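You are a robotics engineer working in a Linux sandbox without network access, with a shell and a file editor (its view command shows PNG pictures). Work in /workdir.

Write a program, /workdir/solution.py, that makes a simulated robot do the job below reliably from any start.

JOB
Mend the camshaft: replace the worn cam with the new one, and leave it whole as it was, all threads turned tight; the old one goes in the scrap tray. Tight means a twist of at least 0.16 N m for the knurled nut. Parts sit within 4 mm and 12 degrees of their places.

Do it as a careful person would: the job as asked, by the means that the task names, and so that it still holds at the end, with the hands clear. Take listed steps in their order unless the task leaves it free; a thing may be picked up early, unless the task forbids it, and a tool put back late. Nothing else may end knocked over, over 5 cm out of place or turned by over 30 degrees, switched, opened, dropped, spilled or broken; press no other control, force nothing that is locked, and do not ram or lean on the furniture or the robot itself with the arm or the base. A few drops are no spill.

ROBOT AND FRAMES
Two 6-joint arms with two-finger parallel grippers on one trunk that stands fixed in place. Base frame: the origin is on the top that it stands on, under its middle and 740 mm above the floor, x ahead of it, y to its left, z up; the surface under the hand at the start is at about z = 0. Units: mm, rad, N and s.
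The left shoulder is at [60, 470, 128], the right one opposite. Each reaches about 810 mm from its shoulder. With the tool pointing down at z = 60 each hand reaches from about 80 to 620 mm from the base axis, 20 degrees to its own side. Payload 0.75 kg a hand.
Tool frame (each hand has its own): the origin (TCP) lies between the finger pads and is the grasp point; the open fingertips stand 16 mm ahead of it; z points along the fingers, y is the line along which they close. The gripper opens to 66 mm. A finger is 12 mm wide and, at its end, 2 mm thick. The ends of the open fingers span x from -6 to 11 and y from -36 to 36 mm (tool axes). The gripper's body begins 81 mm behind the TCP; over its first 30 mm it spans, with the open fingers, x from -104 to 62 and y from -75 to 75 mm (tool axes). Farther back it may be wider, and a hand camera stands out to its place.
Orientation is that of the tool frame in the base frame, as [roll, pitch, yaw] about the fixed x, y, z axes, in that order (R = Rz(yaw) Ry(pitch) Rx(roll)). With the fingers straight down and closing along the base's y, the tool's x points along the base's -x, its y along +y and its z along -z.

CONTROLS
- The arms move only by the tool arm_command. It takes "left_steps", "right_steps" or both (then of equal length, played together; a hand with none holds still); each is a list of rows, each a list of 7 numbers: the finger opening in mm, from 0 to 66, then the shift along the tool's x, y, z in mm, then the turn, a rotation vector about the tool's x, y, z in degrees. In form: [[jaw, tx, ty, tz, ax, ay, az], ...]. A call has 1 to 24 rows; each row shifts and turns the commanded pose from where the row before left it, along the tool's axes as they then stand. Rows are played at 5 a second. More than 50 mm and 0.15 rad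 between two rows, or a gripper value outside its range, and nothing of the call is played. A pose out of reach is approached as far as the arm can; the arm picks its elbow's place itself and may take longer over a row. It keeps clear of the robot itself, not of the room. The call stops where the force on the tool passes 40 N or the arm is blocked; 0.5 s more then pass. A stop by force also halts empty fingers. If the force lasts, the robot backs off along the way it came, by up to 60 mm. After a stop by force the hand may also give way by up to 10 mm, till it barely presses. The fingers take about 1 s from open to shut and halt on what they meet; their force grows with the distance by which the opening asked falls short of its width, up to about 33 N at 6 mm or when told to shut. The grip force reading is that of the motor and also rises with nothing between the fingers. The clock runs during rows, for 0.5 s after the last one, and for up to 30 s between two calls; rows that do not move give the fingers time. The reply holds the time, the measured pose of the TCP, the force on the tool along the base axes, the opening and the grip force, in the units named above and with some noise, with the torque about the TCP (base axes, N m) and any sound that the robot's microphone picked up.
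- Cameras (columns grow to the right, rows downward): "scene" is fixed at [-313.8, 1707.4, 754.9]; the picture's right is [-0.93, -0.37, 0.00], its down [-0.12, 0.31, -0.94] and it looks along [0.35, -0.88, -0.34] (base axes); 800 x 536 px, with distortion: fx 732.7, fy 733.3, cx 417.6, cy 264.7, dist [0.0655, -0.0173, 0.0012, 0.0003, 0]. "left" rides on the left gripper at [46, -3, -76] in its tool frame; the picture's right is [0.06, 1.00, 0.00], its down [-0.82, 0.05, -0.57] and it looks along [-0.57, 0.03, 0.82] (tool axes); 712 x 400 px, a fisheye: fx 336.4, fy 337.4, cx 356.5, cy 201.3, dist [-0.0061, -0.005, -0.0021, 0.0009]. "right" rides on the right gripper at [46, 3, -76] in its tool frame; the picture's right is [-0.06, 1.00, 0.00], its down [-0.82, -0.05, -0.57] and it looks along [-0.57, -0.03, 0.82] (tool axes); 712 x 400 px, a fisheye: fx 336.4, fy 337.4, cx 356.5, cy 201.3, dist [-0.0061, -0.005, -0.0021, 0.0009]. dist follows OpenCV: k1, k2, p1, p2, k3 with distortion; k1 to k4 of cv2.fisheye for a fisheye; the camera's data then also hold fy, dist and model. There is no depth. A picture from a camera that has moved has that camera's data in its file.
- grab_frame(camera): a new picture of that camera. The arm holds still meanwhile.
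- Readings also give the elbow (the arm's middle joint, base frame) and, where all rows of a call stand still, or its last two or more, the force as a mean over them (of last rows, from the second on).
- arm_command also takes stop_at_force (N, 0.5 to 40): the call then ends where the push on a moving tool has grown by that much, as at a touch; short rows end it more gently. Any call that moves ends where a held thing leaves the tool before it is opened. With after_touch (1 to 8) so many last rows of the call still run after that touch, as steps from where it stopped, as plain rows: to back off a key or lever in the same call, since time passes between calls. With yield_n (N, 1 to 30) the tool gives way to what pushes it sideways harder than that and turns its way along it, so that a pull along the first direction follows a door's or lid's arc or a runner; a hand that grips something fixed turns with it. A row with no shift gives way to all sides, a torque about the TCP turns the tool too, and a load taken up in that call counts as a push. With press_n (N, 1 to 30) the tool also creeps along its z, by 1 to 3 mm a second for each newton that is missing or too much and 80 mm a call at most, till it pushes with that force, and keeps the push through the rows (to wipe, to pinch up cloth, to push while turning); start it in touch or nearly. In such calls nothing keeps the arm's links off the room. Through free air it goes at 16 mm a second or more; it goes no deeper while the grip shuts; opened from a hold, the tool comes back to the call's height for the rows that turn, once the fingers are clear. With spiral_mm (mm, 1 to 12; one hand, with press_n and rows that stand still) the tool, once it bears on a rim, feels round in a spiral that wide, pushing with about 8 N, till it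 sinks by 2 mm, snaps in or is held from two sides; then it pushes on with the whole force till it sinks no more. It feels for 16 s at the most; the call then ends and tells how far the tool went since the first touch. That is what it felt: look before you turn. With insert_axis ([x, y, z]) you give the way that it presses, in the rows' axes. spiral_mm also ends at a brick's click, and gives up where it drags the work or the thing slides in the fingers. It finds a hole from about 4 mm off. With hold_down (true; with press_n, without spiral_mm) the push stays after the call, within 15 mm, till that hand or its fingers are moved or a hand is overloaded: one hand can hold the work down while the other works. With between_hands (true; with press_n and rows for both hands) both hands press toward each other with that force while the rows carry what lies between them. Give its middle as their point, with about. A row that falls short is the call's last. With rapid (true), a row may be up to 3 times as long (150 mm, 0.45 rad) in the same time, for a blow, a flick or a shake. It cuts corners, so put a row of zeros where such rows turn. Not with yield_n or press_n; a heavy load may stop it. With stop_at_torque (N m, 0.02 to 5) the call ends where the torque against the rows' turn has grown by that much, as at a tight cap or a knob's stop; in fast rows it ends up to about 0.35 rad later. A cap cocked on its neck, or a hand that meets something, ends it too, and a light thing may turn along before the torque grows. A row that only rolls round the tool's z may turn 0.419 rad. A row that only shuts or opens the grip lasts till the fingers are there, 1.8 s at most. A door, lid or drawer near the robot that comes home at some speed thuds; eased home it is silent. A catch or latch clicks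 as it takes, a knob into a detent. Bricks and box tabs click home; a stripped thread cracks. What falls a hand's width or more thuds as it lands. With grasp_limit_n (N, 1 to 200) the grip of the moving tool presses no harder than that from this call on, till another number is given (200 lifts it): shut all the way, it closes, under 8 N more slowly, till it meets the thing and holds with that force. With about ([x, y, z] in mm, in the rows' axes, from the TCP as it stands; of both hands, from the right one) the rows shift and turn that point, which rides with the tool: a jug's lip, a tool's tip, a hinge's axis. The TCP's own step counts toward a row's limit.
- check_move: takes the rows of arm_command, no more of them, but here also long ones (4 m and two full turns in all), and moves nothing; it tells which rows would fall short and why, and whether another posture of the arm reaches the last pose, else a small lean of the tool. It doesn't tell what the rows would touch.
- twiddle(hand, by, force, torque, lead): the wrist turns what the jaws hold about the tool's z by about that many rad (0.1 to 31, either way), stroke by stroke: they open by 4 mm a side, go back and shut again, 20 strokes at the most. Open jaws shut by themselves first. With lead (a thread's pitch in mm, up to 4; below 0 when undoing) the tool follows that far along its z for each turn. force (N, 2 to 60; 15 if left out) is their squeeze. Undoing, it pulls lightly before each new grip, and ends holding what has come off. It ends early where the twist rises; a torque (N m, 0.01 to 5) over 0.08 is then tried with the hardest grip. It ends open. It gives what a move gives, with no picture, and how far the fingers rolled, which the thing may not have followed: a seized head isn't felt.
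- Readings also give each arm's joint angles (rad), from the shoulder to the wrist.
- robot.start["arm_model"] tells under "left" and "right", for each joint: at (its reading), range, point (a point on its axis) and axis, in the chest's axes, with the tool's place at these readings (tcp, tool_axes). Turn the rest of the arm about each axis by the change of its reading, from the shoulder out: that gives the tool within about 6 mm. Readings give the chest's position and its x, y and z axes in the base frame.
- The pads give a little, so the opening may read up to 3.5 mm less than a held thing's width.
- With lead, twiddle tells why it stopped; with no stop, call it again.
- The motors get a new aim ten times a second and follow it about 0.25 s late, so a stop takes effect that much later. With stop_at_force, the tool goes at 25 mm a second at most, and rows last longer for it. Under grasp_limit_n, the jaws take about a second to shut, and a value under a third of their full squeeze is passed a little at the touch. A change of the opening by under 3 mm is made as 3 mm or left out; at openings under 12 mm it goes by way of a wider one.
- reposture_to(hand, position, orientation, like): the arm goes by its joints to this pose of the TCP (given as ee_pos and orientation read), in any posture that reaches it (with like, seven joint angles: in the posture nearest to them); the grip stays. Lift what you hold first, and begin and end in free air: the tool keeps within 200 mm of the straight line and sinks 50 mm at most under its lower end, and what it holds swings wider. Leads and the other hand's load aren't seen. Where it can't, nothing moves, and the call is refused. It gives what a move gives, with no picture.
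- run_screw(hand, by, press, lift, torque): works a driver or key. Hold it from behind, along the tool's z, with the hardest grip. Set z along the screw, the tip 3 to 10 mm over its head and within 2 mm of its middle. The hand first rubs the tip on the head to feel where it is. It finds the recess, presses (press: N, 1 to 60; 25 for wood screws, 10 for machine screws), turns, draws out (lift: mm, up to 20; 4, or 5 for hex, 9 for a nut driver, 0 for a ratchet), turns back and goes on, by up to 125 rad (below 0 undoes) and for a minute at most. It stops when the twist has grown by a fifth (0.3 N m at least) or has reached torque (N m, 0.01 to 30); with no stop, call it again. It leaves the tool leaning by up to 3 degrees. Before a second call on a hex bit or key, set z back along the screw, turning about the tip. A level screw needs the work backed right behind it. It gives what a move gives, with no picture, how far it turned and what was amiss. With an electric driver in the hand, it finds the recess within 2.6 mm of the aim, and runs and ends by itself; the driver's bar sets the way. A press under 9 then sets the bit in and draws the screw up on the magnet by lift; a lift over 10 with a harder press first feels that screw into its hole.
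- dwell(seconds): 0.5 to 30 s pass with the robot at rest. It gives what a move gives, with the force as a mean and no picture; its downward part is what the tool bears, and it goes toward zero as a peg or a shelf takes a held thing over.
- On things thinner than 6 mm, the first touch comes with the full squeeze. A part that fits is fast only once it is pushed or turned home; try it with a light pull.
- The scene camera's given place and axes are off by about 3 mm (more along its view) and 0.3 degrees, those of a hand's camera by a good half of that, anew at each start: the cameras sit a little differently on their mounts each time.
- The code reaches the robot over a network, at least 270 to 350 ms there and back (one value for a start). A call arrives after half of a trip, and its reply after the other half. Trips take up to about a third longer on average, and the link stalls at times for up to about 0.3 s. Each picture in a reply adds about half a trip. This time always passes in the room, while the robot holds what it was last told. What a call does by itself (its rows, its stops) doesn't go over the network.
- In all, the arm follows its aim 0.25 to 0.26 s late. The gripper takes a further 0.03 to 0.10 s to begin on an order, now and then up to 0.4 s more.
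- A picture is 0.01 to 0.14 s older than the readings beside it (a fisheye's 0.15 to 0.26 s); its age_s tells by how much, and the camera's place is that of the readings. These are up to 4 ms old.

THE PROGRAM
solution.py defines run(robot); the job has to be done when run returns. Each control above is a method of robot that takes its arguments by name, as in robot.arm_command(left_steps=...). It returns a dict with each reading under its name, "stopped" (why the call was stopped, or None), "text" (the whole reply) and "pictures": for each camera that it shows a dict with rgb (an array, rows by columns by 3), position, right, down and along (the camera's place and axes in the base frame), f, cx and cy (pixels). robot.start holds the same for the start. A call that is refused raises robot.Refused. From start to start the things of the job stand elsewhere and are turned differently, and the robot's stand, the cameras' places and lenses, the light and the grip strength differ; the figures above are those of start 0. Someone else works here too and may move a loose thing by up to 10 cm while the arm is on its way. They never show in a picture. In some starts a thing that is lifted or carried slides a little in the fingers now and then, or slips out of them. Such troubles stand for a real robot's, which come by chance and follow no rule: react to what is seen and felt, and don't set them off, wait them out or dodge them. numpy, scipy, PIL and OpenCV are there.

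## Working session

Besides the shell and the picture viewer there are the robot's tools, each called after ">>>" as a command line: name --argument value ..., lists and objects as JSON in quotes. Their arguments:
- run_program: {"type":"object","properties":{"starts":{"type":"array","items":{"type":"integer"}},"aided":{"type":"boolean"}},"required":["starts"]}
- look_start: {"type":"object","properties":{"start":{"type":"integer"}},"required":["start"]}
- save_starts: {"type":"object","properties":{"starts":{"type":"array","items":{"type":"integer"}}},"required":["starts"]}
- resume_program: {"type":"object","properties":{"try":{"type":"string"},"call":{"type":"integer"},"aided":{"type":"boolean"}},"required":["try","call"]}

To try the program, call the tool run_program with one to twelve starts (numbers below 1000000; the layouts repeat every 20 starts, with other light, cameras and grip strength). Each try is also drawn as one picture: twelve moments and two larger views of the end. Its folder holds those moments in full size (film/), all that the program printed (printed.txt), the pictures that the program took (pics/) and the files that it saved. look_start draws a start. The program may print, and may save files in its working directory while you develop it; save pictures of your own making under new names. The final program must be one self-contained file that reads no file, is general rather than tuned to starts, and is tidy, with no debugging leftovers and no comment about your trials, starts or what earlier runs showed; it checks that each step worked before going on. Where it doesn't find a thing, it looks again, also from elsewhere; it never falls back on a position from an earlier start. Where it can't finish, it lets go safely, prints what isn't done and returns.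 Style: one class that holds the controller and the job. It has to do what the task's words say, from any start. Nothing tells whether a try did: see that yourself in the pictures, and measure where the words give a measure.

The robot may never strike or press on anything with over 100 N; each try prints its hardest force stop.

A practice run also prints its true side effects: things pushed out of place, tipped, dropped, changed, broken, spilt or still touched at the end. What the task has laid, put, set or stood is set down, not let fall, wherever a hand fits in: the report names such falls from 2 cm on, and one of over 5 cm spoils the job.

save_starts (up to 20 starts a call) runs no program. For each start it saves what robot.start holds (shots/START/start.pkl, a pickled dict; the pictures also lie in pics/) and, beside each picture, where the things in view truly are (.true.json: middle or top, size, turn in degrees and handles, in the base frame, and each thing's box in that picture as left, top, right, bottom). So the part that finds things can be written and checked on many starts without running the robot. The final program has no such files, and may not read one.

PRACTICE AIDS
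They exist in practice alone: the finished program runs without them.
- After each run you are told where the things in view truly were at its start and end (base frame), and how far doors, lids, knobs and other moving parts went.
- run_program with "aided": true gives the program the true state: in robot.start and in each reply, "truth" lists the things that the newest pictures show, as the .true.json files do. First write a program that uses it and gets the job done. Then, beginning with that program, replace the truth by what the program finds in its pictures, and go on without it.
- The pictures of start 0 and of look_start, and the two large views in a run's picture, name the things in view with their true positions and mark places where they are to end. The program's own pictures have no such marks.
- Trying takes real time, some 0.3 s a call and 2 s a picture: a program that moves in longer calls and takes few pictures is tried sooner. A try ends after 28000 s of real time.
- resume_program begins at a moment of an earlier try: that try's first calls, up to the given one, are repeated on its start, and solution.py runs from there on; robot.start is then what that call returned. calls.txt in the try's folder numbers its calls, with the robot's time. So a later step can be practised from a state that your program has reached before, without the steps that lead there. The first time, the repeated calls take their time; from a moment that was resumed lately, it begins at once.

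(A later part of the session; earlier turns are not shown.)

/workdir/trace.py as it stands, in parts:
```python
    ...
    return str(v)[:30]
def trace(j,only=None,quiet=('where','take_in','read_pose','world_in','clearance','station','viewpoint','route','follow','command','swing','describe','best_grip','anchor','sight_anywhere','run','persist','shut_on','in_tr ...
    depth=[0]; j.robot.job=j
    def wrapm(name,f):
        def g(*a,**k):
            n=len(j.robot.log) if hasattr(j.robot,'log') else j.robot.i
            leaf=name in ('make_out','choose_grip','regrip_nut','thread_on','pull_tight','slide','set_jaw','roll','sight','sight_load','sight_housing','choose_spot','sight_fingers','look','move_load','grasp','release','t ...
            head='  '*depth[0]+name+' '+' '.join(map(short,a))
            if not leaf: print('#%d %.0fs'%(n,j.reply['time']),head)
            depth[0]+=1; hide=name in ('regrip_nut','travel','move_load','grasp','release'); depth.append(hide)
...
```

```bash
cd /workdir; sed -i "s/'taken','shift_frame'/'taken','shift_frame','nearer_first'/" trace.py; cat dev.py; cp dev.py solution.py; cat p3_vision.py
```

```text
for f in ('core','harness','trace'): exec(open('/workdir/%s.py'%f).read())
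def run(robot): main(robot,body)
TAIL=0
def body(r):
    j=CamshaftRepair(r); trace(j); j.run()
# ---------------------------------------------------------------- pictures

BLUR = 0.3
# How far edges are sought, in pixels, round by round.
SHARP, SOFT = (7, 4, 3, 2), (14, 10, 7, 6)


def ramp(value, none, full):
    return np.clip((value - none) / (full - none), 0, 1)


def table_colour(rgb):
    """The commonest tan of a picture: all other colours are judged against it, whatever the light."""
    pixels = cv2.blur(rgb, (5, 5))[::4, ::4].reshape(-1, 3)
    pixels = pixels[(pixels[:, 1] > 60) & (pixels.max(1) < 250)]
    tints = np.log((pixels[:, ::2] + 4) / (pixels[:, 1:2] + 4))
    counts, reds, blues = np.histogram2d(*tints.T, (40, 35), ((-0.1, 0.3), (-0.43, -0.08)))
    warm_enough = reds[:-1, None] - blues[None, :-1] > 0.1
    peak = np.unravel_index(np.argmax(ndimage.gaussian_filter(counts, 1.5) * warm_enough), counts.shape)
    tan = np.linalg.norm(tints - [reds[peak[0]], blues[peak[1]]], axis=1) < 0.05
    return np.median(pixels[tan], axis=0) if tan.any() else np.array([150.0, 142, 117])


def shades_of(tone):
    """For each colour that matters, how much each pixel looks like it (0 to 1)."""
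    r, g, b = cv2.split(cv2.GaussianBlur(tone, (0, 0), 0.8))
    red, warm, light = np.log(r / g), np.log(r / b), (r + g + b) / 3
    tan = ramp(abs(red), 0.12, 0.06) * ramp(warm, -0.17, -0.07) * ramp(warm, 0.28, 0.14)
    plain = ramp(warm, -0.07, -0.17) * ramp(warm, -0.75, -0.55) * ramp(abs(red + 0.08), 0.3, 0.18)
    dark = ramp(light, 0.55, 0.35) * ramp(abs(red), 0.5, 0.3) * ramp(warm, 0.5, 0.25)
    return dict(
        table=tan * ramp(light, 0.3, 0.45), grey=plain * ramp(light, 0.35, 0.55), white=plain * ramp(light, 0.95, 1.35),
        dark=dark, steel=np.maximum(plain, dark), light=3 * np.log(np.minimum(np.minimum(r, g), b)),
        red=ramp(red, 0.25, 0.5) * ramp(np.log(g / b), 0.4, 0.2), green=ramp(red, -0.25, -0.5) * ramp(np.log(g / b), -0.2, -0.05),
        golden=ramp(np.log(g / b), 0.12, 0.4) * ramp(red, -0.25, -0.1))


def project(view, points):
    """Pixels of points that are given in the camera's frame."""
    off = np.hypot(points[..., 0], points[..., 1]) + 1e-9
    angle = np.minimum(np.arctan2(off, points[..., 2]), 1.5)
    bent = angle * np.polyval([*view.dist[::-1], 1], angle * angle)
    return points[..., :2] * (bent / off)[..., None] * view.focus + view.centre


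def sample(image, pixels, outside=0):
    grid = pixels.reshape(-1, pixels.shape[-2], 2).astype(np.float32)
    values = [cv2.remap(image, grid[first:first + 30000], None, cv2.INTER_LINEAR, borderValue=(outside,) * 4)
              for first in range(0, len(grid), 30000)]
    return np.concatenate(values).reshape(pixels.shape[:-1] + image.shape[2:])


def cover(view, corners, margin=3):
    """Mark what a convex body, given by its corners in the camera's frame, hides."""
    mask = np.zeros(view.clear.shape, np.uint8)
    for low, high in zip(*[np.linspace(*corners, 7)[first:first + 6] for first in (0, 1)]):
        pixels = project(view, np.vstack([low, high, (low + np.roll(low, 1, 0)) / 2, (high + np.roll(high, 1, 0)) / 2]))
        cv2.fillConvexPoly(mask, cv2.convexHull(pixels.round().astype(np.int32)), 1)
    view.clear[cv2.dilate(mask, np.ones((2 * margin + 1,) * 2)) > 0] = 0


def unmasked(view):
    return Record(**{**vars(view), "clear": np.ones_like(view.clear)})


def make_view(picture, tool, width):
    """A picture made ready for the searches. `tool` is the tool's pose in the camera's frame."""
    rgb = picture["rgb"].astype(np.float32)
    tone = ((rgb + 8) / (table_colour(rgb) + 8)).astype(np.float32)
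    view = Record(tone=tone, shades=shades_of(tone), focus=np.array([picture["f"], picture["fy"]]),
                  centre=np.array([picture["cx"], picture["cy"]]), dist=np.array(picture["dist"]))
    rows, columns = np.indices(rgb.shape[:2])
    view.clear = (np.hypot(columns - view.centre[0], rows - view.centre[1]) < 1.03 * view.focus[0]).astype(np.float32)
    for side in (-1, 1):
        cover(view, carry(tool, (FINGER + [0, width / 2, 0]) * [1, side, 1]))
    return view


def support(view, patches, pose, trials):
    """How well the picture bears out a thing's coloured patches, for trial steps away from a pose (camera frame)."""
    turns = pose[:3, :3] @ Rotation.from_rotvec(trials[:, 3:]).as_matrix()
    shifts = carry(pose, trials[:, :3])
    total = np.zeros(len(trials))
    for points, shade, weight in patches:
        if len(points):
            pixels = project(view, points @ turns.transpose(0, 2, 1) + shifts[:, None])
            likeness = 0.3 + (view.shades[shade] - 0.3) * view.clear
            total += weight * sample(likeness, pixels, 0.3).mean(1)
    return total / sum(max(weight, 0) for _, _, weight in patches)


def shifts(extent, spacing, turns=(0.0,)):
    """Trial steps over a level square, each with these turns about the upright."""
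    line = np.arange(-extent, extent + 0.01, spacing)
    x, y, turn = (values.ravel() for values in np.meshgrid(line, line, turns))
    return np.c_[x, y, np.zeros((len(x), 3)), turn]


def guesses(view, world, thing, middle, extent, count=5):
    """The likeliest poses of a thing that stands level within `extent` of a pose, with their scores, the best first.

    `world` is the frame of that pose as seen from the camera.
    """
    round_patches, turned_patches = thing.patches(None)
    spacing = thing.radius / 6
    trials, found = shifts(extent, spacing), []
    scores = support(view, round_patches, world @ middle, trials) - 3e-4 * np.hypot(*trials[:, :2].T)
    for _ in range(count):
        step = trials[np.argmax(scores)]
        scores[np.hypot(*(trials - step)[:, :2].T) < thing.radius] = -np.inf
        place, near = stepped(middle, step), shifts(spacing, spacing / 2, thing.turns)
        fits = support(view, round_patches + turned_patches, world @ place, near)
        found.append((fits.max(), stepped(place, near[np.argmax(fits)])))
    return found


def home_in(view, patches, pose, spread):
    """The step from a pose at which the patches fit best, by rounds of trials drawn from its covariance."""
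    draw, mean, scatter = np.random.default_rng(0), np.zeros(6), spread
    stiffness = np.linalg.inv(spread)
    for _ in range(7):
        trials = draw.multivariate_normal(mean, scatter, 400, method="eigh")
        score = support(view, patches, pose, trials) - 0.004 * ((trials @ stiffness) * trials).sum(1)
        best = trials[np.argsort(-score)[:40]]
        mean, scatter = best.mean(0), 1.3 * np.cov(best.T) + 0.002 * spread
    return mean


def edge_offsets(view, pixels, normals, shade, reach):
    """How far along its outward normal each edge point is seen (nan: not at all).

    The shade is the one inside the edge; "any" takes every change of colour, and None means a thin dark line.
    """
    along = np.arange(-reach - 4, reach + 4.1, 0.5)
    lines = pixels[:, None] + normals[:, None] * along[:, None]
    beside = normals[:, None, ::-1] * [1, -1]
    tone = np.mean([sample(view.tone, lines + side * beside) for side in (-1, 0, 1)], axis=0)
    likeness = sample(view.shades.get(shade, view.shades["light"]), lines)
    inner, outer = np.roll(likeness, 5, 1), np.roll(likeness, -5, 1)
    if shade:
        slope = np.linalg.norm(ndimage.gaussian_filter1d(tone, 1.5, axis=1, order=1), axis=2)
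        strength = slope if shade == "any" else slope * ramp(inner - outer, 0.1, 0.35)
    else:
        dip = ndimage.gaussian_filter1d(tone.mean(2), 1.5, axis=1, order=2)
        strength = 2 * dip * ramp(np.minimum(inner, outer) - likeness, 0.05, 0.2)
    peak = np.argmax((strength * (1 - 0.5 * (along / (reach + 4)) ** 2))[:, 8:-8], axis=1) + 8
    rows = np.arange(len(peak))
    before, top, after = (strength[rows, peak + shift] for shift in (-1, 0, 1))
    offset = along[peak] + 0.25 * (before - after) / np.minimum(before - 2 * top + after, -1e-6)
    found = (top > 0.012) & (top >= np.maximum(before, after)) & (sample(view.clear, lines)[rows, peak] > 0.99)
    return np.where(found, offset, np.nan)


def fit_edges(view, outline, pose, spread, step=None, reaches=SHARP):
    """Fit a thing's edges to the picture.

    `outline(eye)` lists the edges that show from a place in the thing's frame. `pose` (camera frame) and its covariance
    `spread` tell what is known before. Blur shifts each kind of edge a little, and that is fitted along with the pose.
    """
    step = np.zeros(6) if step is None else step.copy()
    nudges = np.diag([0.1] * 3 + [1e-3] * 3)
    for reach in reaches:
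        now = stepped(pose, step)
        edges = outline(invert(now)[:3, 3])
        slopes, offsets = [np.zeros((0, 6 + len(edges)))], [np.zeros(0)]
        for (points, tangents, outward, shade), kind in zip(edges, np.eye(len(edges))):
            if not len(points):
                continue
            pixels = project(view, carry(now, points))
            normals = (project(view, carry(now, points + 0.1 * tangents)) - pixels)[:, ::-1] * [1, -1]
            normals *= np.sign(((project(view, carry(now, points + 0.1 * outward)) - pixels) * normals).sum(1))[:, None]
            normals /= np.linalg.norm(normals, axis=1)[:, None] + 1e-12
            shown = (sample(view.clear, pixels + 3 * normals) > 0.99) & (sample(view.clear, pixels - 3 * normals) > 0.99)
            moves = [((project(view, carry(stepped(pose, step + nudge), points)) - pixels) * normals).sum(1) / nudge.sum()
                     for nudge in nudges]
            slopes.append(np.c_[np.transpose(moves), np.tile(kind * bool(shade), (len(points), 1))][shown])
            offsets.append(edge_offsets(view, pixels, normals, shade, reach)[shown])
        slopes, offsets = np.vstack(slopes), np.concatenate(offsets)
        sought, found = len(offsets), np.isfinite(offsets)
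        slopes, offsets, change = slopes[found], offsets[found], np.zeros(slopes.shape[1])
        stiffness = np.eye(len(change)) / BLUR ** 2
        stiffness[:6, :6] = np.linalg.inv(spread)
        for scale in np.geomspace(reach, reach / 5, 8):
            weights = 1 / (1 + ((offsets - slopes @ change) / scale) ** 2) ** 2 / 0.6 ** 2
            knowledge = slopes.T @ (slopes * weights[:, None])
            change = np.linalg.solve(knowledge + stiffness, slopes.T @ (weights * offsets) - stiffness[:, :6] @ step)
        step += change[:6]
    knowledge = knowledge[:6, :6] - knowledge[:6, 6:] @ np.linalg.solve((knowledge + stiffness)[6:, 6:], knowledge[6:, :6])
    good = int((abs(offsets - slopes @ change) < 0.4 * reaches[-1]).sum())
    return Record(pose=stepped(pose, step), step=step, knowledge=knowledge, good=good, sought=sought, share=good / max(sought, 1))


def fit_thing(view, thing, pose, spread, starts=()):
    """Fit a thing near a pose (camera frame): by its colours if the pose is rough, then by its edges.

    `starts` are further steps from which to try the edges.
    """
    rough = np.sqrt(np.trace(spread[:3, :3])) > 2
    step = home_in(view, sum(thing.patches(invert(pose)[:3, 3]), []), pose, spread) if rough else np.zeros(6)
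    fits = [fit_edges(view, thing.outline, pose, spread, start, thing.reaches) for start in (step, *starts)]
    fit = max(fits, key=lambda fit: fit.good)
    fit.sure = fit.share > 0.6 and fit.good > thing.least_edges
    return fit


def spread_about(pose, sizes):
    """The covariance, in a pose's own axes, of errors of these sizes along and about the axes of its frame."""
    axes = np.kron(np.eye(2), pose[:3, :3])
    return axes.T @ np.diag(sizes) ** 2 @ axes


def bands(part, eye):
    """Patches just inside and just outside the outline that a part has from this eye."""
    points, tangents, outward = map(np.vstack, zip(*[edge[:3] for edge in part.any_outline(eye) if edge[3] == part.kind]))
    aside = np.cross(tangents, eye - points)
    aside *= (2 * np.sign((aside * outward).sum(1)) / np.linalg.norm(aside, axis=1))[:, None]
    return [(points - aside, part.kind, 1), (points + aside, part.kind, -1)]


def fit_lie(views, worlds, part, lie, spot):
    """Fit a part that lies in a certain way near a spot to several views. `worlds` are the spot's frame in each camera."""
    best, steps = (-np.inf, None), shifts(14, 2)
    for yaw in np.radians(np.arange(0, 360, 10) if part.lobed or abs(lie[2, 2]) < 0.9 else [0]):
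        place = upright(*spot, yaw) @ lie
        trials = steps @ np.kron(np.eye(2), place[:3, :3])
        scores = sum(support(view, bands(part, invert(world @ place)[:3, 3]), world @ place, trials)
                     for view, world in zip(views, worlds))
        best = max(best, (scores.max(), stepped(place, trials[np.argmax(scores)])), key=lambda pair: pair[0])
    place = best[1]
    spread = spread_about(place, [2.5, 2.5, 3, 0.04, 0.04, 0.12])
    fits = [fit_edges(view, part.any_outline, world @ place, spread) for view, world in zip(views, worlds)]
    good, sought = sum(fit.good for fit in fits), sum(fit.sought for fit in fits)
    return Record(place=settled(lie, stepped(place, np.mean([fit.step for fit in fits], axis=0))), lie=lie, colour=best[0] / len(views),
                  score=good - 0.7 * (sought - good) + 100 * best[0], good=good, share=good / max(sought, 1),
                  sure=good > 0.55 * sought and good > 40 * len(views) and best[0] > 0.45 * len(views))
```

>>> run_program --starts '[5514,6214,7314,7400,7502,7605,7706,7807,7910,8011,8117,8219]' --aided true

```text
start 5514: the program ran to its end; ended at 871 s after 437 calls; force stops 0; side effects: none; picture: runs/040_start5514/film.png
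truly, at the start (base frame, mm): blue cam middle [141.0, 40.0, 65.0], turned -90.0 degrees; cam spacer middle [145.0, 40.0, 76.0], turned -90.0 degrees; white cam middle [147.0, 43.0, 86.0], turned 150.0 degrees; cam spacer middle [145.0, 40.0, 97.0], turned -90.0 degrees; new cam middle [4.0, -112.0, 6.0], turned -58.0 degrees; cam spacer middle [145.0, 40.0, 117.0], turned -90.0 degrees; green cam middle [143.0, 43.0, 128.0], turned -150.0 degrees; cam spacer middle [145.0, 40.0, 138.0], turned -90.0 degrees; yellow cam middle [143.0, 37.0, 149.0], turned -30.0 degrees; knurled nut middle [145.0, 40.0, 165.0], turned -90.0 degrees; worn cam middle [147.0, 37.0, 107.0], turned 30.0 degrees; scrap tray top [257.0, -194.0, 4.0], turned -90.0 degrees; cam switch housing middle [157.0, 40.0, 85.0], turned -90.0 degrees; scrap tray middle [257.0, -194.0, 18.0], turned -90.0 degrees; timing chart middle [370.0, 327.0, 133.0], turned -94.0 degrees
truly, at the end (base frame, mm): blue cam middle [141.0, 40.0, 65.0], turned -90.0 degrees; cam spacer middle [145.0, 40.0, 76.0], turned -90.0 degrees; white cam middle [147.0, 43.0, 86.0], turned 150.0 degrees; cam spacer middle [145.0, 40.0, 97.0], turned -90.0 degrees; new cam middle [147.0, 36.0, 107.0], turned 31.0 degrees; cam spacer middle [145.0, 39.0, 118.0], turned -60.0 degrees; green cam middle [143.0, 43.0, 128.0], turned -149.0 degrees; cam spacer middle [146.0, 40.0, 139.0], turned -90.0 degrees; yellow cam middle [143.0, 36.0, 149.0], turned -31.0 degrees; knurled nut middle [145.0, 40.0, 163.0], turned -27.0 degrees; worn cam middle [262.0, -196.0, 10.0], turned 56.0 degrees; scrap tray top [257.0, -194.0, 4.0], turned -90.0 degrees; timing chart middle [370.0, 327.0, 133.0], turned -94.0 degrees; scrap tray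 middle [257.0, -194.0, 18.0], turned -90.0 degrees

start 6214: the program ran to its end; ended at 868 s after 440 calls; force stops 0; side effects: none; picture: runs/040_start6214/film.png
truly, at the start (base frame, mm): blue cam middle [141.0, 40.0, 65.0], turned -90.0 degrees; cam spacer middle [145.0, 40.0, 76.0], turned -90.0 degrees; white cam middle [147.0, 44.0, 86.0], turned 150.0 degrees; cam spacer middle [145.0, 40.0, 97.0], turned -90.0 degrees; new cam middle [4.0, -112.0, 6.0], turned -58.0 degrees; cam spacer middle [145.0, 40.0, 117.0], turned -90.0 degrees; green cam middle [143.0, 44.0, 128.0], turned -150.0 degrees; cam spacer middle [145.0, 40.0, 138.0], turned -90.0 degrees; yellow cam middle [143.0, 37.0, 149.0], turned -30.0 degrees; knurled nut middle [145.0, 40.0, 165.0], turned -90.0 degrees; worn cam middle [147.0, 37.0, 107.0], turned 30.0 degrees; scrap tray top [257.0, -194.0, 4.0], turned -90.0 degrees; cam switch housing middle [157.0, 40.0, 85.0], turned -90.0 degrees; scrap tray middle [257.0, -194.0, 18.0], turned -90.0 degrees; timing chart middle [370.0, 328.0, 133.0], turned -94.0 degrees
truly, at the end (base frame, mm): blue cam middle [141.0, 40.0, 65.0], turned -90.0 degrees; cam spacer middle [145.0, 40.0, 76.0], turned -90.0 degrees; white cam middle [147.0, 44.0, 86.0], turned 150.0 degrees; cam spacer middle [145.0, 40.0, 97.0], turned -90.0 degrees; new cam middle [147.0, 37.0, 107.0], turned 31.0 degrees; cam spacer middle [145.0, 41.0, 117.0], turned -60.0 degrees; green cam middle [143.0, 44.0, 128.0], turned -149.0 degrees; cam spacer middle [144.0, 40.0, 138.0], turned -90.0 degrees; yellow cam middle [143.0, 37.0, 149.0], turned -31.0 degrees; knurled nut middle [145.0, 40.0, 165.0], turned -148.0 degrees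; worn cam middle [261.0, -197.0, 10.0], turned 91.0 degrees; scrap tray top [257.0, -194.0, 4.0], turned -90.0 degrees; timing chart middle [370.0, 328.0, 133.0], turned -94.0 degrees; scrap tray middle [257.0, -194.0, 18.0], turned -90.0 degrees

start 7314: the program ran to its end; ended at 906 s after 474 calls; force stops 0; side effects: none; picture: runs/040_start7314/film.png
truly, at the start (base frame, mm): blue cam middle [141.0, 40.0, 65.0], turned -90.0 degrees; white cam middle [147.0, 44.0, 86.0], turned 150.0 degrees; new cam middle [4.0, -112.0, 6.0], turned -58.0 degrees; green cam middle [143.0, 44.0, 128.0], turned -150.0 degrees; yellow cam middle [143.0, 37.0, 149.0], turned -30.0 degrees; knurled nut middle [145.0, 40.0, 165.0], turned -90.0 degrees; worn cam middle [147.0, 37.0, 107.0], turned 30.0 degrees; scrap tray top [257.0, -194.0, 4.0], turned -90.0 degrees; cam switch housing middle [157.0, 40.0, 85.0], turned -90.0 degrees; scrap tray middle [257.0, -194.0, 18.0], turned -90.0 degrees; timing chart middle [370.0, 328.0, 133.0], turned -94.0 degrees
truly, at the end (base frame, mm): blue cam middle [140.0, 42.0, 65.0], turned -90.0 degrees; cam spacer middle [144.0, 42.0, 76.0], turned -90.0 degrees; white cam middle [147.0, 45.0, 86.0], turned 150.0 degrees; cam spacer middle [145.0, 41.0, 97.0], turned -90.0 degrees; new cam middle [146.0, 38.0, 107.0], turned 30.0 degrees; green cam middle [142.0, 45.0, 128.0], turned -151.0 degrees; yellow cam middle [143.0, 38.0, 149.0], turned -31.0 degrees; knurled nut middle [144.0, 42.0, 163.0], turned 148.0 degrees; worn cam middle [259.0, -194.0, 10.0], turned 61.0 degrees; scrap tray top [257.0, -194.0, 4.0], turned -90.0 degrees; timing chart middle [370.0, 328.0, 133.0], turned -94.0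 degrees; scrap tray middle [257.0, -194.0, 18.0], turned -90.0 degrees
#160 DROPPED in slide (2 1 157.1 -0) 318.9
#276 DROPPED in slide (-214 251 56.7 -120) 533.4

start 7400: the program ran to its end; ended at 785 s after 411 calls; force stops 0; side effects: none; picture: runs/040_start7400/film.png
truly, at the start (base frame, mm): blue cam middle [241.0, 90.0, 65.0], turned -90.0 degrees; white cam middle [247.0, 93.0, 86.0], turned 150.0 degrees; new cam middle [215.0, -130.0, 6.0], turned 144.0 degrees; green cam middle [243.0, 93.0, 128.0], turned -150.0 degrees; yellow cam middle [243.0, 87.0, 149.0], turned -30.0 degrees; knurled nut middle [245.0, 90.0, 165.0], turned -90.0 degrees; worn cam middle [247.0, 87.0, 107.0], turned 30.0 degrees; scrap tray top [415.0, -130.0, 4.0], turned -110.0 degrees; cam switch housing middle [257.0, 90.0, 85.0], turned -90.0 degrees; timing chart middle [410.0, 460.0, 133.0], turned -108.0 degrees
truly, at the end (base frame, mm): blue cam middle [241.0, 90.0, 65.0], turned -90.0 degrees; white cam middle [247.0, 94.0, 86.0], turned 150.0 degrees; new cam middle [247.0, 87.0, 107.0], turned 31.0 degrees; green cam middle [243.0, 93.0, 128.0], turned -150.0 degrees; yellow cam middle [243.0, 87.0, 149.0], turned -30.0 degrees; knurled nut middle [245.0, 90.0, 165.0], turned -146.0 degrees; worn cam middle [418.0, -129.0, 10.0], turned 71.0 degrees; scrap tray top [415.0, -130.0, 4.0], turned -110.0 degrees; timing chart middle [410.0, 460.0, 133.0], turned -108.0 degrees

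start 7502: the program ran to its end; ended at 797 s after 426 calls; force stops 0; side effects: none; picture: runs/040_start7502/film.png
truly, at the start (base frame, mm): blue cam middle [291.0, 90.0, 65.0], turned -90.0 degrees; cam spacer middle [295.0, 90.0, 76.0], turned -90.0 degrees; white cam middle [297.0, 93.0, 86.0], turned 150.0 degrees; cam spacer middle [295.0, 90.0, 97.0], turned -90.0 degrees; new cam middle [116.0, -59.0, 6.0], turned 70.0 degrees; cam spacer middle [295.0, 90.0, 117.0], turned -90.0 degrees; green cam middle [293.0, 93.0, 128.0], turned -150.0 degrees; cam spacer middle [295.0, 90.0, 138.0], turned -90.0 degrees; yellow cam middle [293.0, 87.0, 149.0], turned -30.0 degrees; knurled nut middle [295.0, 90.0, 165.0], turned -90.0 degrees; worn cam middle [297.0, 87.0, 107.0], turned 30.0 degrees; scrap tray top [347.0, -124.0, 4.0], turned -108.0 degrees; cam switch housing middle [307.0, 90.0, 85.0], turned -90.0 degrees; scrap tray middle [347.0, -124.0, 18.0], turned -108.0 degrees; timing chart middle [499.0, 443.0, 133.0], turned -83.0 degrees
truly, at the end (base frame, mm): blue cam middle [290.0, 91.0, 65.0], turned -90.0 degrees; cam spacer middle [294.0, 91.0, 76.0], turned -90.0 degrees; white cam middle [296.0, 94.0, 86.0], turned 150.0 degrees; cam spacer middle [294.0, 91.0, 97.0], turned -90.0 degrees; new cam middle [296.0, 87.0, 107.0], turned 30.0 degrees; cam spacer middle [295.0, 91.0, 117.0], turned -91.0 degrees; green cam middle [292.0, 94.0, 128.0], turned -150.0 degrees; cam spacer middle [294.0, 91.0, 138.0], turned -120.0 degrees; yellow cam middle [292.0, 87.0, 149.0], turned -31.0 degrees; knurled nut middle [294.0, 91.0, 165.0], turned -152.0 degrees; worn cam middle [344.0, -121.0, 10.0], turned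 -169.0 degrees; scrap tray top [347.0, -124.0, 4.0], turned -108.0 degrees; timing chart middle [499.0, 443.0, 133.0], turned -83.0 degrees

start 7605: the program ran to its end; ended at 988 s after 559 calls; force stops 0; side effects: none; picture: runs/040_start7605/film.png
truly, at the start (base frame, mm): blue cam middle [241.0, -10.0, 65.0], turned -90.0 degrees; cam spacer middle [245.0, -10.0, 76.0], turned -90.0 degrees; white cam middle [247.0, -6.0, 86.0], turned 150.0 degrees; cam spacer middle [245.0, -10.0, 97.0], turned -90.0 degrees; new cam middle [190.0, -198.0, 6.0], turned -7.0 degrees; cam spacer middle [245.0, -10.0, 117.0], turned -90.0 degrees; green cam middle [243.0, -6.0, 128.0], turned -150.0 degrees; cam spacer middle [245.0, -10.0, 138.0], turned -90.0 degrees; yellow cam middle [243.0, -13.0, 149.0], turned -30.0 degrees; knurled nut middle [245.0, -10.0, 165.0], turned -90.0 degrees; worn cam middle [247.0, -13.0, 107.0], turned 30.0 degrees; scrap tray top [366.0, -218.0, 4.0], turned -122.0 degrees; scrap tray middle [366.0, -218.0, 18.0], turned -122.0 degrees; timing chart middle [494.0, 265.0, 133.0], turned -93.0 degrees; cam switch housing middle [257.0, -10.0, 85.0], turned -90.0 degrees
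truly, at the end (base frame, mm): blue cam middle [241.0, -10.0, 65.0], turned -90.0 degrees; cam spacer middle [245.0, -10.0, 76.0], turned -90.0 degrees; white cam middle [247.0, -6.0, 86.0], turned 150.0 degrees; cam spacer middle [245.0, -10.0, 97.0], turned -90.0 degrees; new cam middle [247.0, -13.0, 107.0], turned 31.0 degrees; cam spacer middle [245.0, -10.0, 118.0], turned -66.0 degrees; green cam middle [243.0, -6.0, 128.0], turned -150.0 degrees; cam spacer middle [244.0, -10.0, 139.0], turned -91.0 degrees; yellow cam middle [243.0, -13.0, 149.0], turned -31.0 degrees; knurled nut middle [245.0, -10.0, 163.0], turned -133.0 degrees; worn cam middle [376.0, -227.0, 10.0], turned 60.0 degrees; timing chart middle [494.0, 265.0, 133.0], turned -93.0 degrees; scrap tray middle [372.0, -227.0, 18.0], turned -125.0 degrees

start 7706: the program ran to its end; ended at 778 s after 425 calls; force stops 0; side effects: none; picture: runs/040_start7706/film.png
truly, at the start (base frame, mm): blue cam middle [291.0, 90.0, 65.0], turned -90.0 degrees; cam spacer middle [295.0, 90.0, 76.0], turned -90.0 degrees; white cam middle [297.0, 93.0, 86.0], turned 150.0 degrees; new cam middle [156.0, -110.0, 6.0], turned -67.0 degrees; green cam middle [293.0, 93.0, 128.0], turned -150.0 degrees; yellow cam middle [293.0, 87.0, 149.0], turned -30.0 degrees; knurled nut middle [295.0, 90.0, 165.0], turned -90.0 degrees; worn cam middle [297.0, 87.0, 107.0], turned 30.0 degrees; scrap tray top [456.0, -100.0, 4.0], turned -77.0 degrees; cam switch housing middle [307.0, 90.0, 85.0], turned -90.0 degrees; timing chart middle [457.0, 429.0, 133.0], turned -76.0 degrees; scrap tray middle [456.0, -100.0, 18.0], turned -77.0 degrees
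truly, at the end (base frame, mm): blue cam middle [291.0, 90.0, 65.0], turned -90.0 degrees; white cam middle [297.0, 93.0, 86.0], turned 150.0 degrees; new cam middle [297.0, 87.0, 107.0], turned 31.0 degrees; green cam middle [293.0, 94.0, 128.0], turned -150.0 degrees; yellow cam middle [293.0, 87.0, 149.0], turned -31.0 degrees; knurled nut middle [295.0, 90.0, 165.0], turned -154.0 degrees; worn cam middle [461.0, -99.0, 10.0], turned 130.0 degrees; scrap tray top [456.0, -100.0, 4.0], turned -77.0 degrees; timing chart middle [457.0, 429.0, 133.0], turned -76.0 degrees
#174 DROPPED in slide (3 -2 171.8 -30) 327.5

start 7807: the program ran to its end; ended at 877 s after 458 calls; force stops 0; side effects: none; picture: runs/040_start7807/film.png
truly, at the start (base frame, mm): blue cam middle [291.0, 90.0, 65.0], turned -90.0 degrees; cam spacer middle [295.0, 90.0, 76.0], turned -90.0 degrees; white cam middle [297.0, 94.0, 86.0], turned 150.0 degrees; cam spacer middle [295.0, 90.0, 97.0], turned -90.0 degrees; new cam middle [391.0, -35.0, 6.0], turned -90.0 degrees; cam spacer middle [295.0, 90.0, 117.0], turned -90.0 degrees; green cam middle [293.0, 94.0, 128.0], turned -150.0 degrees; cam spacer middle [295.0, 90.0, 138.0], turned -90.0 degrees; yellow cam middle [293.0, 87.0, 149.0], turned -30.0 degrees; knurled nut middle [295.0, 90.0, 165.0], turned -90.0 degrees; worn cam middle [297.0, 87.0, 107.0], turned 30.0 degrees; scrap tray top [351.0, -221.0, 4.0], turned -106.0 degrees; cam switch housing middle [307.0, 90.0, 85.0], turned -90.0 degrees; scrap tray middle [351.0, -221.0, 18.0], turned -106.0 degrees
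truly, at the end (base frame, mm): blue cam middle [291.0, 90.0, 65.0], turned -90.0 degrees; cam spacer middle [295.0, 90.0, 76.0], turned -90.0 degrees; white cam middle [297.0, 94.0, 86.0], turned 150.0 degrees; cam spacer middle [295.0, 90.0, 97.0], turned -90.0 degrees; new cam middle [297.0, 87.0, 107.0], turned 31.0 degrees; cam spacer middle [294.0, 90.0, 117.0], turned -89.0 degrees; green cam middle [293.0, 94.0, 128.0], turned -150.0 degrees; cam spacer middle [295.0, 91.0, 138.0], turned -61.0 degrees; yellow cam middle [293.0, 87.0, 149.0], turned -31.0 degrees; knurled nut middle [295.0, 90.0, 165.0], turned -161.0 degrees; worn cam middle [355.0, -225.0, 10.0], turned 101.0 degrees; scrap tray top [351.0, -221.0, 4.0], turned -106.0 degrees; timing chart middle [539.0, 405.0, 133.0], turned -94.0 degrees; scrap tray middle [351.0, -221.0, 18.0], turned -106.0 degrees

start 7910: the program ran to its end; ended at 783 s after 410 calls; force stops 0; side effects: none; picture: runs/040_start7910/film.png
truly, at the start (base frame, mm): blue cam middle [241.0, 90.0, 65.0], turned -90.0 degrees; cam spacer middle [245.0, 90.0, 76.0], turned -90.0 degrees; white cam middle [247.0, 94.0, 86.0], turned 150.0 degrees; cam spacer middle [245.0, 90.0, 97.0], turned -90.0 degrees; new cam middle [386.0, -98.0, 6.0], turned 2.0 degrees; cam spacer middle [245.0, 90.0, 117.0], turned -90.0 degrees; green cam middle [243.0, 94.0, 128.0], turned -150.0 degrees; cam spacer middle [245.0, 90.0, 138.0], turned -90.0 degrees; yellow cam middle [243.0, 87.0, 149.0], turned -30.0 degrees; knurled nut middle [245.0, 90.0, 165.0], turned -90.0 degrees; worn cam middle [247.0, 87.0, 107.0], turned 30.0 degrees; scrap tray top [417.0, -235.0, 4.0], turned -60.0 degrees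; cam switch housing middle [257.0, 90.0, 85.0], turned -90.0 degrees; timing chart middle [415.0, 418.0, 133.0], turned -101.0 degrees; scrap tray middle [417.0, -235.0, 18.0], turned -60.0 degrees
truly, at the end (base frame, mm): blue cam middle [241.0, 90.0, 65.0], turned -90.0 degrees; cam spacer middle [245.0, 90.0, 76.0], turned -90.0 degrees; white cam middle [247.0, 94.0, 86.0], turned 150.0 degrees; cam spacer middle [245.0, 90.0, 97.0], turned -90.0 degrees; new cam middle [247.0, 87.0, 107.0], turned 31.0 degrees; cam spacer middle [244.0, 90.0, 117.0], turned -90.0 degrees; green cam middle [243.0, 94.0, 128.0], turned -149.0 degrees; cam spacer middle [244.0, 90.0, 138.0], turned -60.0 degrees; yellow cam middle [243.0, 87.0, 149.0], turned -31.0 degrees; knurled nut middle [245.0, 90.0, 165.0], turned -155.0 degrees; worn cam middle [423.0, -235.0, 10.0], turned 91.0 degrees; scrap tray top [417.0, -235.0, 4.0], turned -60.0 degrees; timing chart middle [415.0, 418.0, 133.0], turned -101.0 degrees; scrap tray middle [417.0, -235.0, 18.0], turned -60.0 degrees

start 8011: the program ran to its end; ended at 784 s after 407 calls; force stops 0; side effects: none; picture: runs/040_start8011/film.png
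truly, at the start (base frame, mm): blue cam middle [241.0, 90.0, 65.0], turned -90.0 degrees; cam spacer middle [245.0, 90.0, 76.0], turned -90.0 degrees; white cam middle [247.0, 94.0, 86.0], turned 150.0 degrees; cam spacer middle [245.0, 90.0, 97.0], turned -90.0 degrees; new cam middle [155.0, -82.0, 6.0], turned -75.0 degrees; cam spacer middle [245.0, 90.0, 117.0], turned -90.0 degrees; green cam middle [243.0, 94.0, 128.0], turned -150.0 degrees; cam spacer middle [245.0, 90.0, 138.0], turned -90.0 degrees; yellow cam middle [243.0, 87.0, 149.0], turned -30.0 degrees; knurled nut middle [245.0, 90.0, 165.0], turned -90.0 degrees; worn cam middle [247.0, 87.0, 107.0], turned 30.0 degrees; scrap tray top [423.0, -234.0, 4.0], turned -125.0 degrees; cam switch housing middle [257.0, 90.0, 85.0], turned -90.0 degrees; scrap tray middle [423.0, -234.0, 18.0], turned -125.0 degrees
truly, at the end (base frame, mm): blue cam middle [241.0, 90.0, 65.0], turned -90.0 degrees; white cam middle [247.0, 94.0, 86.0], turned 150.0 degrees; new cam middle [247.0, 87.0, 107.0], turned 31.0 degrees; green cam middle [243.0, 94.0, 128.0], turned -150.0 degrees; yellow cam middle [243.0, 87.0, 149.0], turned -31.0 degrees; knurled nut middle [245.0, 90.0, 165.0], turned -157.0 degrees; worn cam middle [420.0, -230.0, 10.0], turned -149.0 degrees; scrap tray top [423.0, -234.0, 4.0], turned -125.0 degrees; timing chart middle [484.0, 448.0, 133.0], turned -87.0 degrees; scrap tray middle [423.0, -234.0, 18.0], turned -125.0 degrees

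start 8117: the program ran to its end; ended at 834 s after 434 calls; force stops 0; side effects: none; picture: runs/040_start8117/film.png
truly, at the start (base frame, mm): blue cam middle [291.0, 90.0, 65.0], turned -90.0 degrees; cam spacer middle [295.0, 90.0, 76.0], turned -90.0 degrees; white cam middle [297.0, 93.0, 86.0], turned 150.0 degrees; cam spacer middle [295.0, 90.0, 97.0], turned -90.0 degrees; new cam middle [115.0, -99.0, 6.0], turned 1.0 degrees; cam spacer middle [295.0, 90.0, 117.0], turned -90.0 degrees; green cam middle [293.0, 93.0, 128.0], turned -150.0 degrees; cam spacer middle [295.0, 90.0, 138.0], turned -90.0 degrees; yellow cam middle [293.0, 87.0, 149.0], turned -30.0 degrees; knurled nut middle [295.0, 90.0, 165.0], turned -90.0 degrees; worn cam middle [297.0, 87.0, 107.0], turned 30.0 degrees; scrap tray top [401.0, -219.0, 4.0], turned -70.0 degrees; cam switch housing middle [307.0, 90.0, 85.0], turned -90.0 degrees; timing chart middle [527.0, 428.0, 133.0], turned -83.0 degrees; scrap tray middle [401.0, -219.0, 18.0], turned -70.0 degrees
truly, at the end (base frame, mm): blue cam middle [291.0, 90.0, 65.0], turned -90.0 degrees; cam spacer middle [295.0, 90.0, 76.0], turned -90.0 degrees; white cam middle [297.0, 94.0, 86.0], turned 150.0 degrees; cam spacer middle [295.0, 90.0, 97.0], turned -90.0 degrees; new cam middle [297.0, 87.0, 107.0], turned 31.0 degrees; cam spacer middle [294.0, 90.0, 118.0], turned -90.0 degrees; green cam middle [293.0, 94.0, 128.0], turned -150.0 degrees; cam spacer middle [295.0, 90.0, 139.0], turned -77.0 degrees; yellow cam middle [293.0, 87.0, 149.0], turned -31.0 degrees; knurled nut middle [295.0, 90.0, 163.0], turned -103.0 degrees; worn cam middle [405.0, -218.0, 10.0], turned 110.0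 degrees; scrap tray top [401.0, -219.0, 4.0], turned -70.0 degrees; timing chart middle [527.0, 428.0, 133.0], turned -83.0 degrees; scrap tray middle [401.0, -219.0, 18.0], turned -70.0 degrees

start 8219: the program ran to its end; ended at 837 s after 417 calls; force stops 0; side effects: none; picture: runs/040_start8219/film.png
truly, at the start (base frame, mm): blue cam middle [191.0, 90.0, 65.0], turned -90.0 degrees; cam spacer middle [195.0, 90.0, 76.0], turned -90.0 degrees; white cam middle [197.0, 93.0, 86.0], turned 150.0 degrees; cam spacer middle [195.0, 90.0, 97.0], turned -90.0 degrees; new cam middle [237.0, -65.0, 6.0], turned -168.0 degrees; cam spacer middle [195.0, 90.0, 117.0], turned -90.0 degrees; green cam middle [193.0, 93.0, 128.0], turned -150.0 degrees; cam spacer middle [195.0, 90.0, 138.0], turned -90.0 degrees; yellow cam middle [193.0, 87.0, 149.0], turned -30.0 degrees; knurled nut middle [195.0, 90.0, 165.0], turned -90.0 degrees; worn cam middle [197.0, 87.0, 107.0], turned 30.0 degrees; scrap tray top [145.0, -209.0, 4.0], turned -114.0 degrees; timing chart middle [351.0, 431.0, 133.0], turned -79.0 degrees; cam switch housing middle [207.0, 90.0, 85.0], turned -90.0 degrees; scrap tray middle [145.0, -209.0, 18.0], turned -114.0 degrees
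truly, at the end (base frame, mm): blue cam middle [191.0, 90.0, 65.0], turned -90.0 degrees; cam spacer middle [195.0, 90.0, 76.0], turned -90.0 degrees; white cam middle [197.0, 94.0, 86.0], turned 150.0 degrees; cam spacer middle [195.0, 90.0, 97.0], turned -90.0 degrees; new cam middle [197.0, 86.0, 107.0], turned 31.0 degrees; cam spacer middle [194.0, 90.0, 118.0], turned -90.0 degrees; green cam middle [193.0, 93.0, 128.0], turned -150.0 degrees; cam spacer middle [194.0, 91.0, 139.0], turned -90.0 degrees; yellow cam middle [193.0, 87.0, 149.0], turned -31.0 degrees; knurled nut middle [195.0, 90.0, 163.0], turned -118.0 degrees; worn cam middle [142.0, -207.0, 10.0], turned -179.0 degrees; scrap tray top [145.0, -209.0, 4.0], turned -114.0 degrees; timing chart middle [351.0, 431.0, 133.0], turned -79.0 degrees; scrap tray middle [145.0, -209.0, 18.0], turned -114.0 degrees
```

```bash
cd /workdir; grep -n -E "scrap|put_in_tray|search|locate|fetch|Stuck|DROP|park|mount|find_again|undo_nut|do_up" runs/040_start7605/out.txt | cut -c1-150 | head -80
```

```text
19:#30   sight views scrap tray (-22 13 2.7 0) 420 -> True  fit 83 0.92 [-33.7   8.5  -3. ][ 2.2  1.9 -8.9](125 -209 -0.3 57)
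22:#30 49s park nut
24:#30 49s     undo_nut 
59:#94 191s park yellow cam
85:#115 224s park upper spacer
105:#134 254s park green cam
131:#154 286s park lower spacer
151:#170 313s scrap worn cam
177:#190 345s   fetch right worn cam arr
187:#199 367s   put_in_tray right
188:#199 367s     search scrap tray
191:#202       sight views scrap tray (124 -210 0.0 57) 140 -> True  fit 70 0.78 [ 9.7 -0.5 -2.7][6.9 0.4 0.1](124 -213 -2.7 57)
198:#208 382s   search scrap tray
200:#210     sight views scrap tray (124 -213 0.0 57) 140 -> True  fit 90 1.00 [-15.    6.1  -0.3][-1.3  1.8 -0.5](120 -211 -0.3 57)
202:#210 384s   mount new cam
203:#210 384s     fetch left new cam arr
244:#251 459s     locate new cam
250:#253 461s mount lower spacer
251:#253 461s   fetch left lower spacer arr
274:#274 494s   locate lower spacer
280:#279 499s mount green cam
281:#279 499s   fetch left green cam arr
304:#300 533s   locate green cam
310:#302 535s mount upper spacer
311:#302 535s   fetch left upper spacer arr
334:#324 569s   locate upper spacer
340:#326 571s mount yellow cam
341:#326 571s   fetch left yellow cam arr
364:#347 606s   locate yellow cam
371:#349 608s   mount nut
372:#349 608s     fetch left nut arr
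392:#369 642s     locate nut
405:#378 652s   do_up_nut 
409:#400 687s locate nut
437:#417 714s   search nut
447:#424 730s   mount nut
448:#424 730s     fetch left nut arr
488:#462 799s     locate nut
501:#470 808s   do_up_nut 
```

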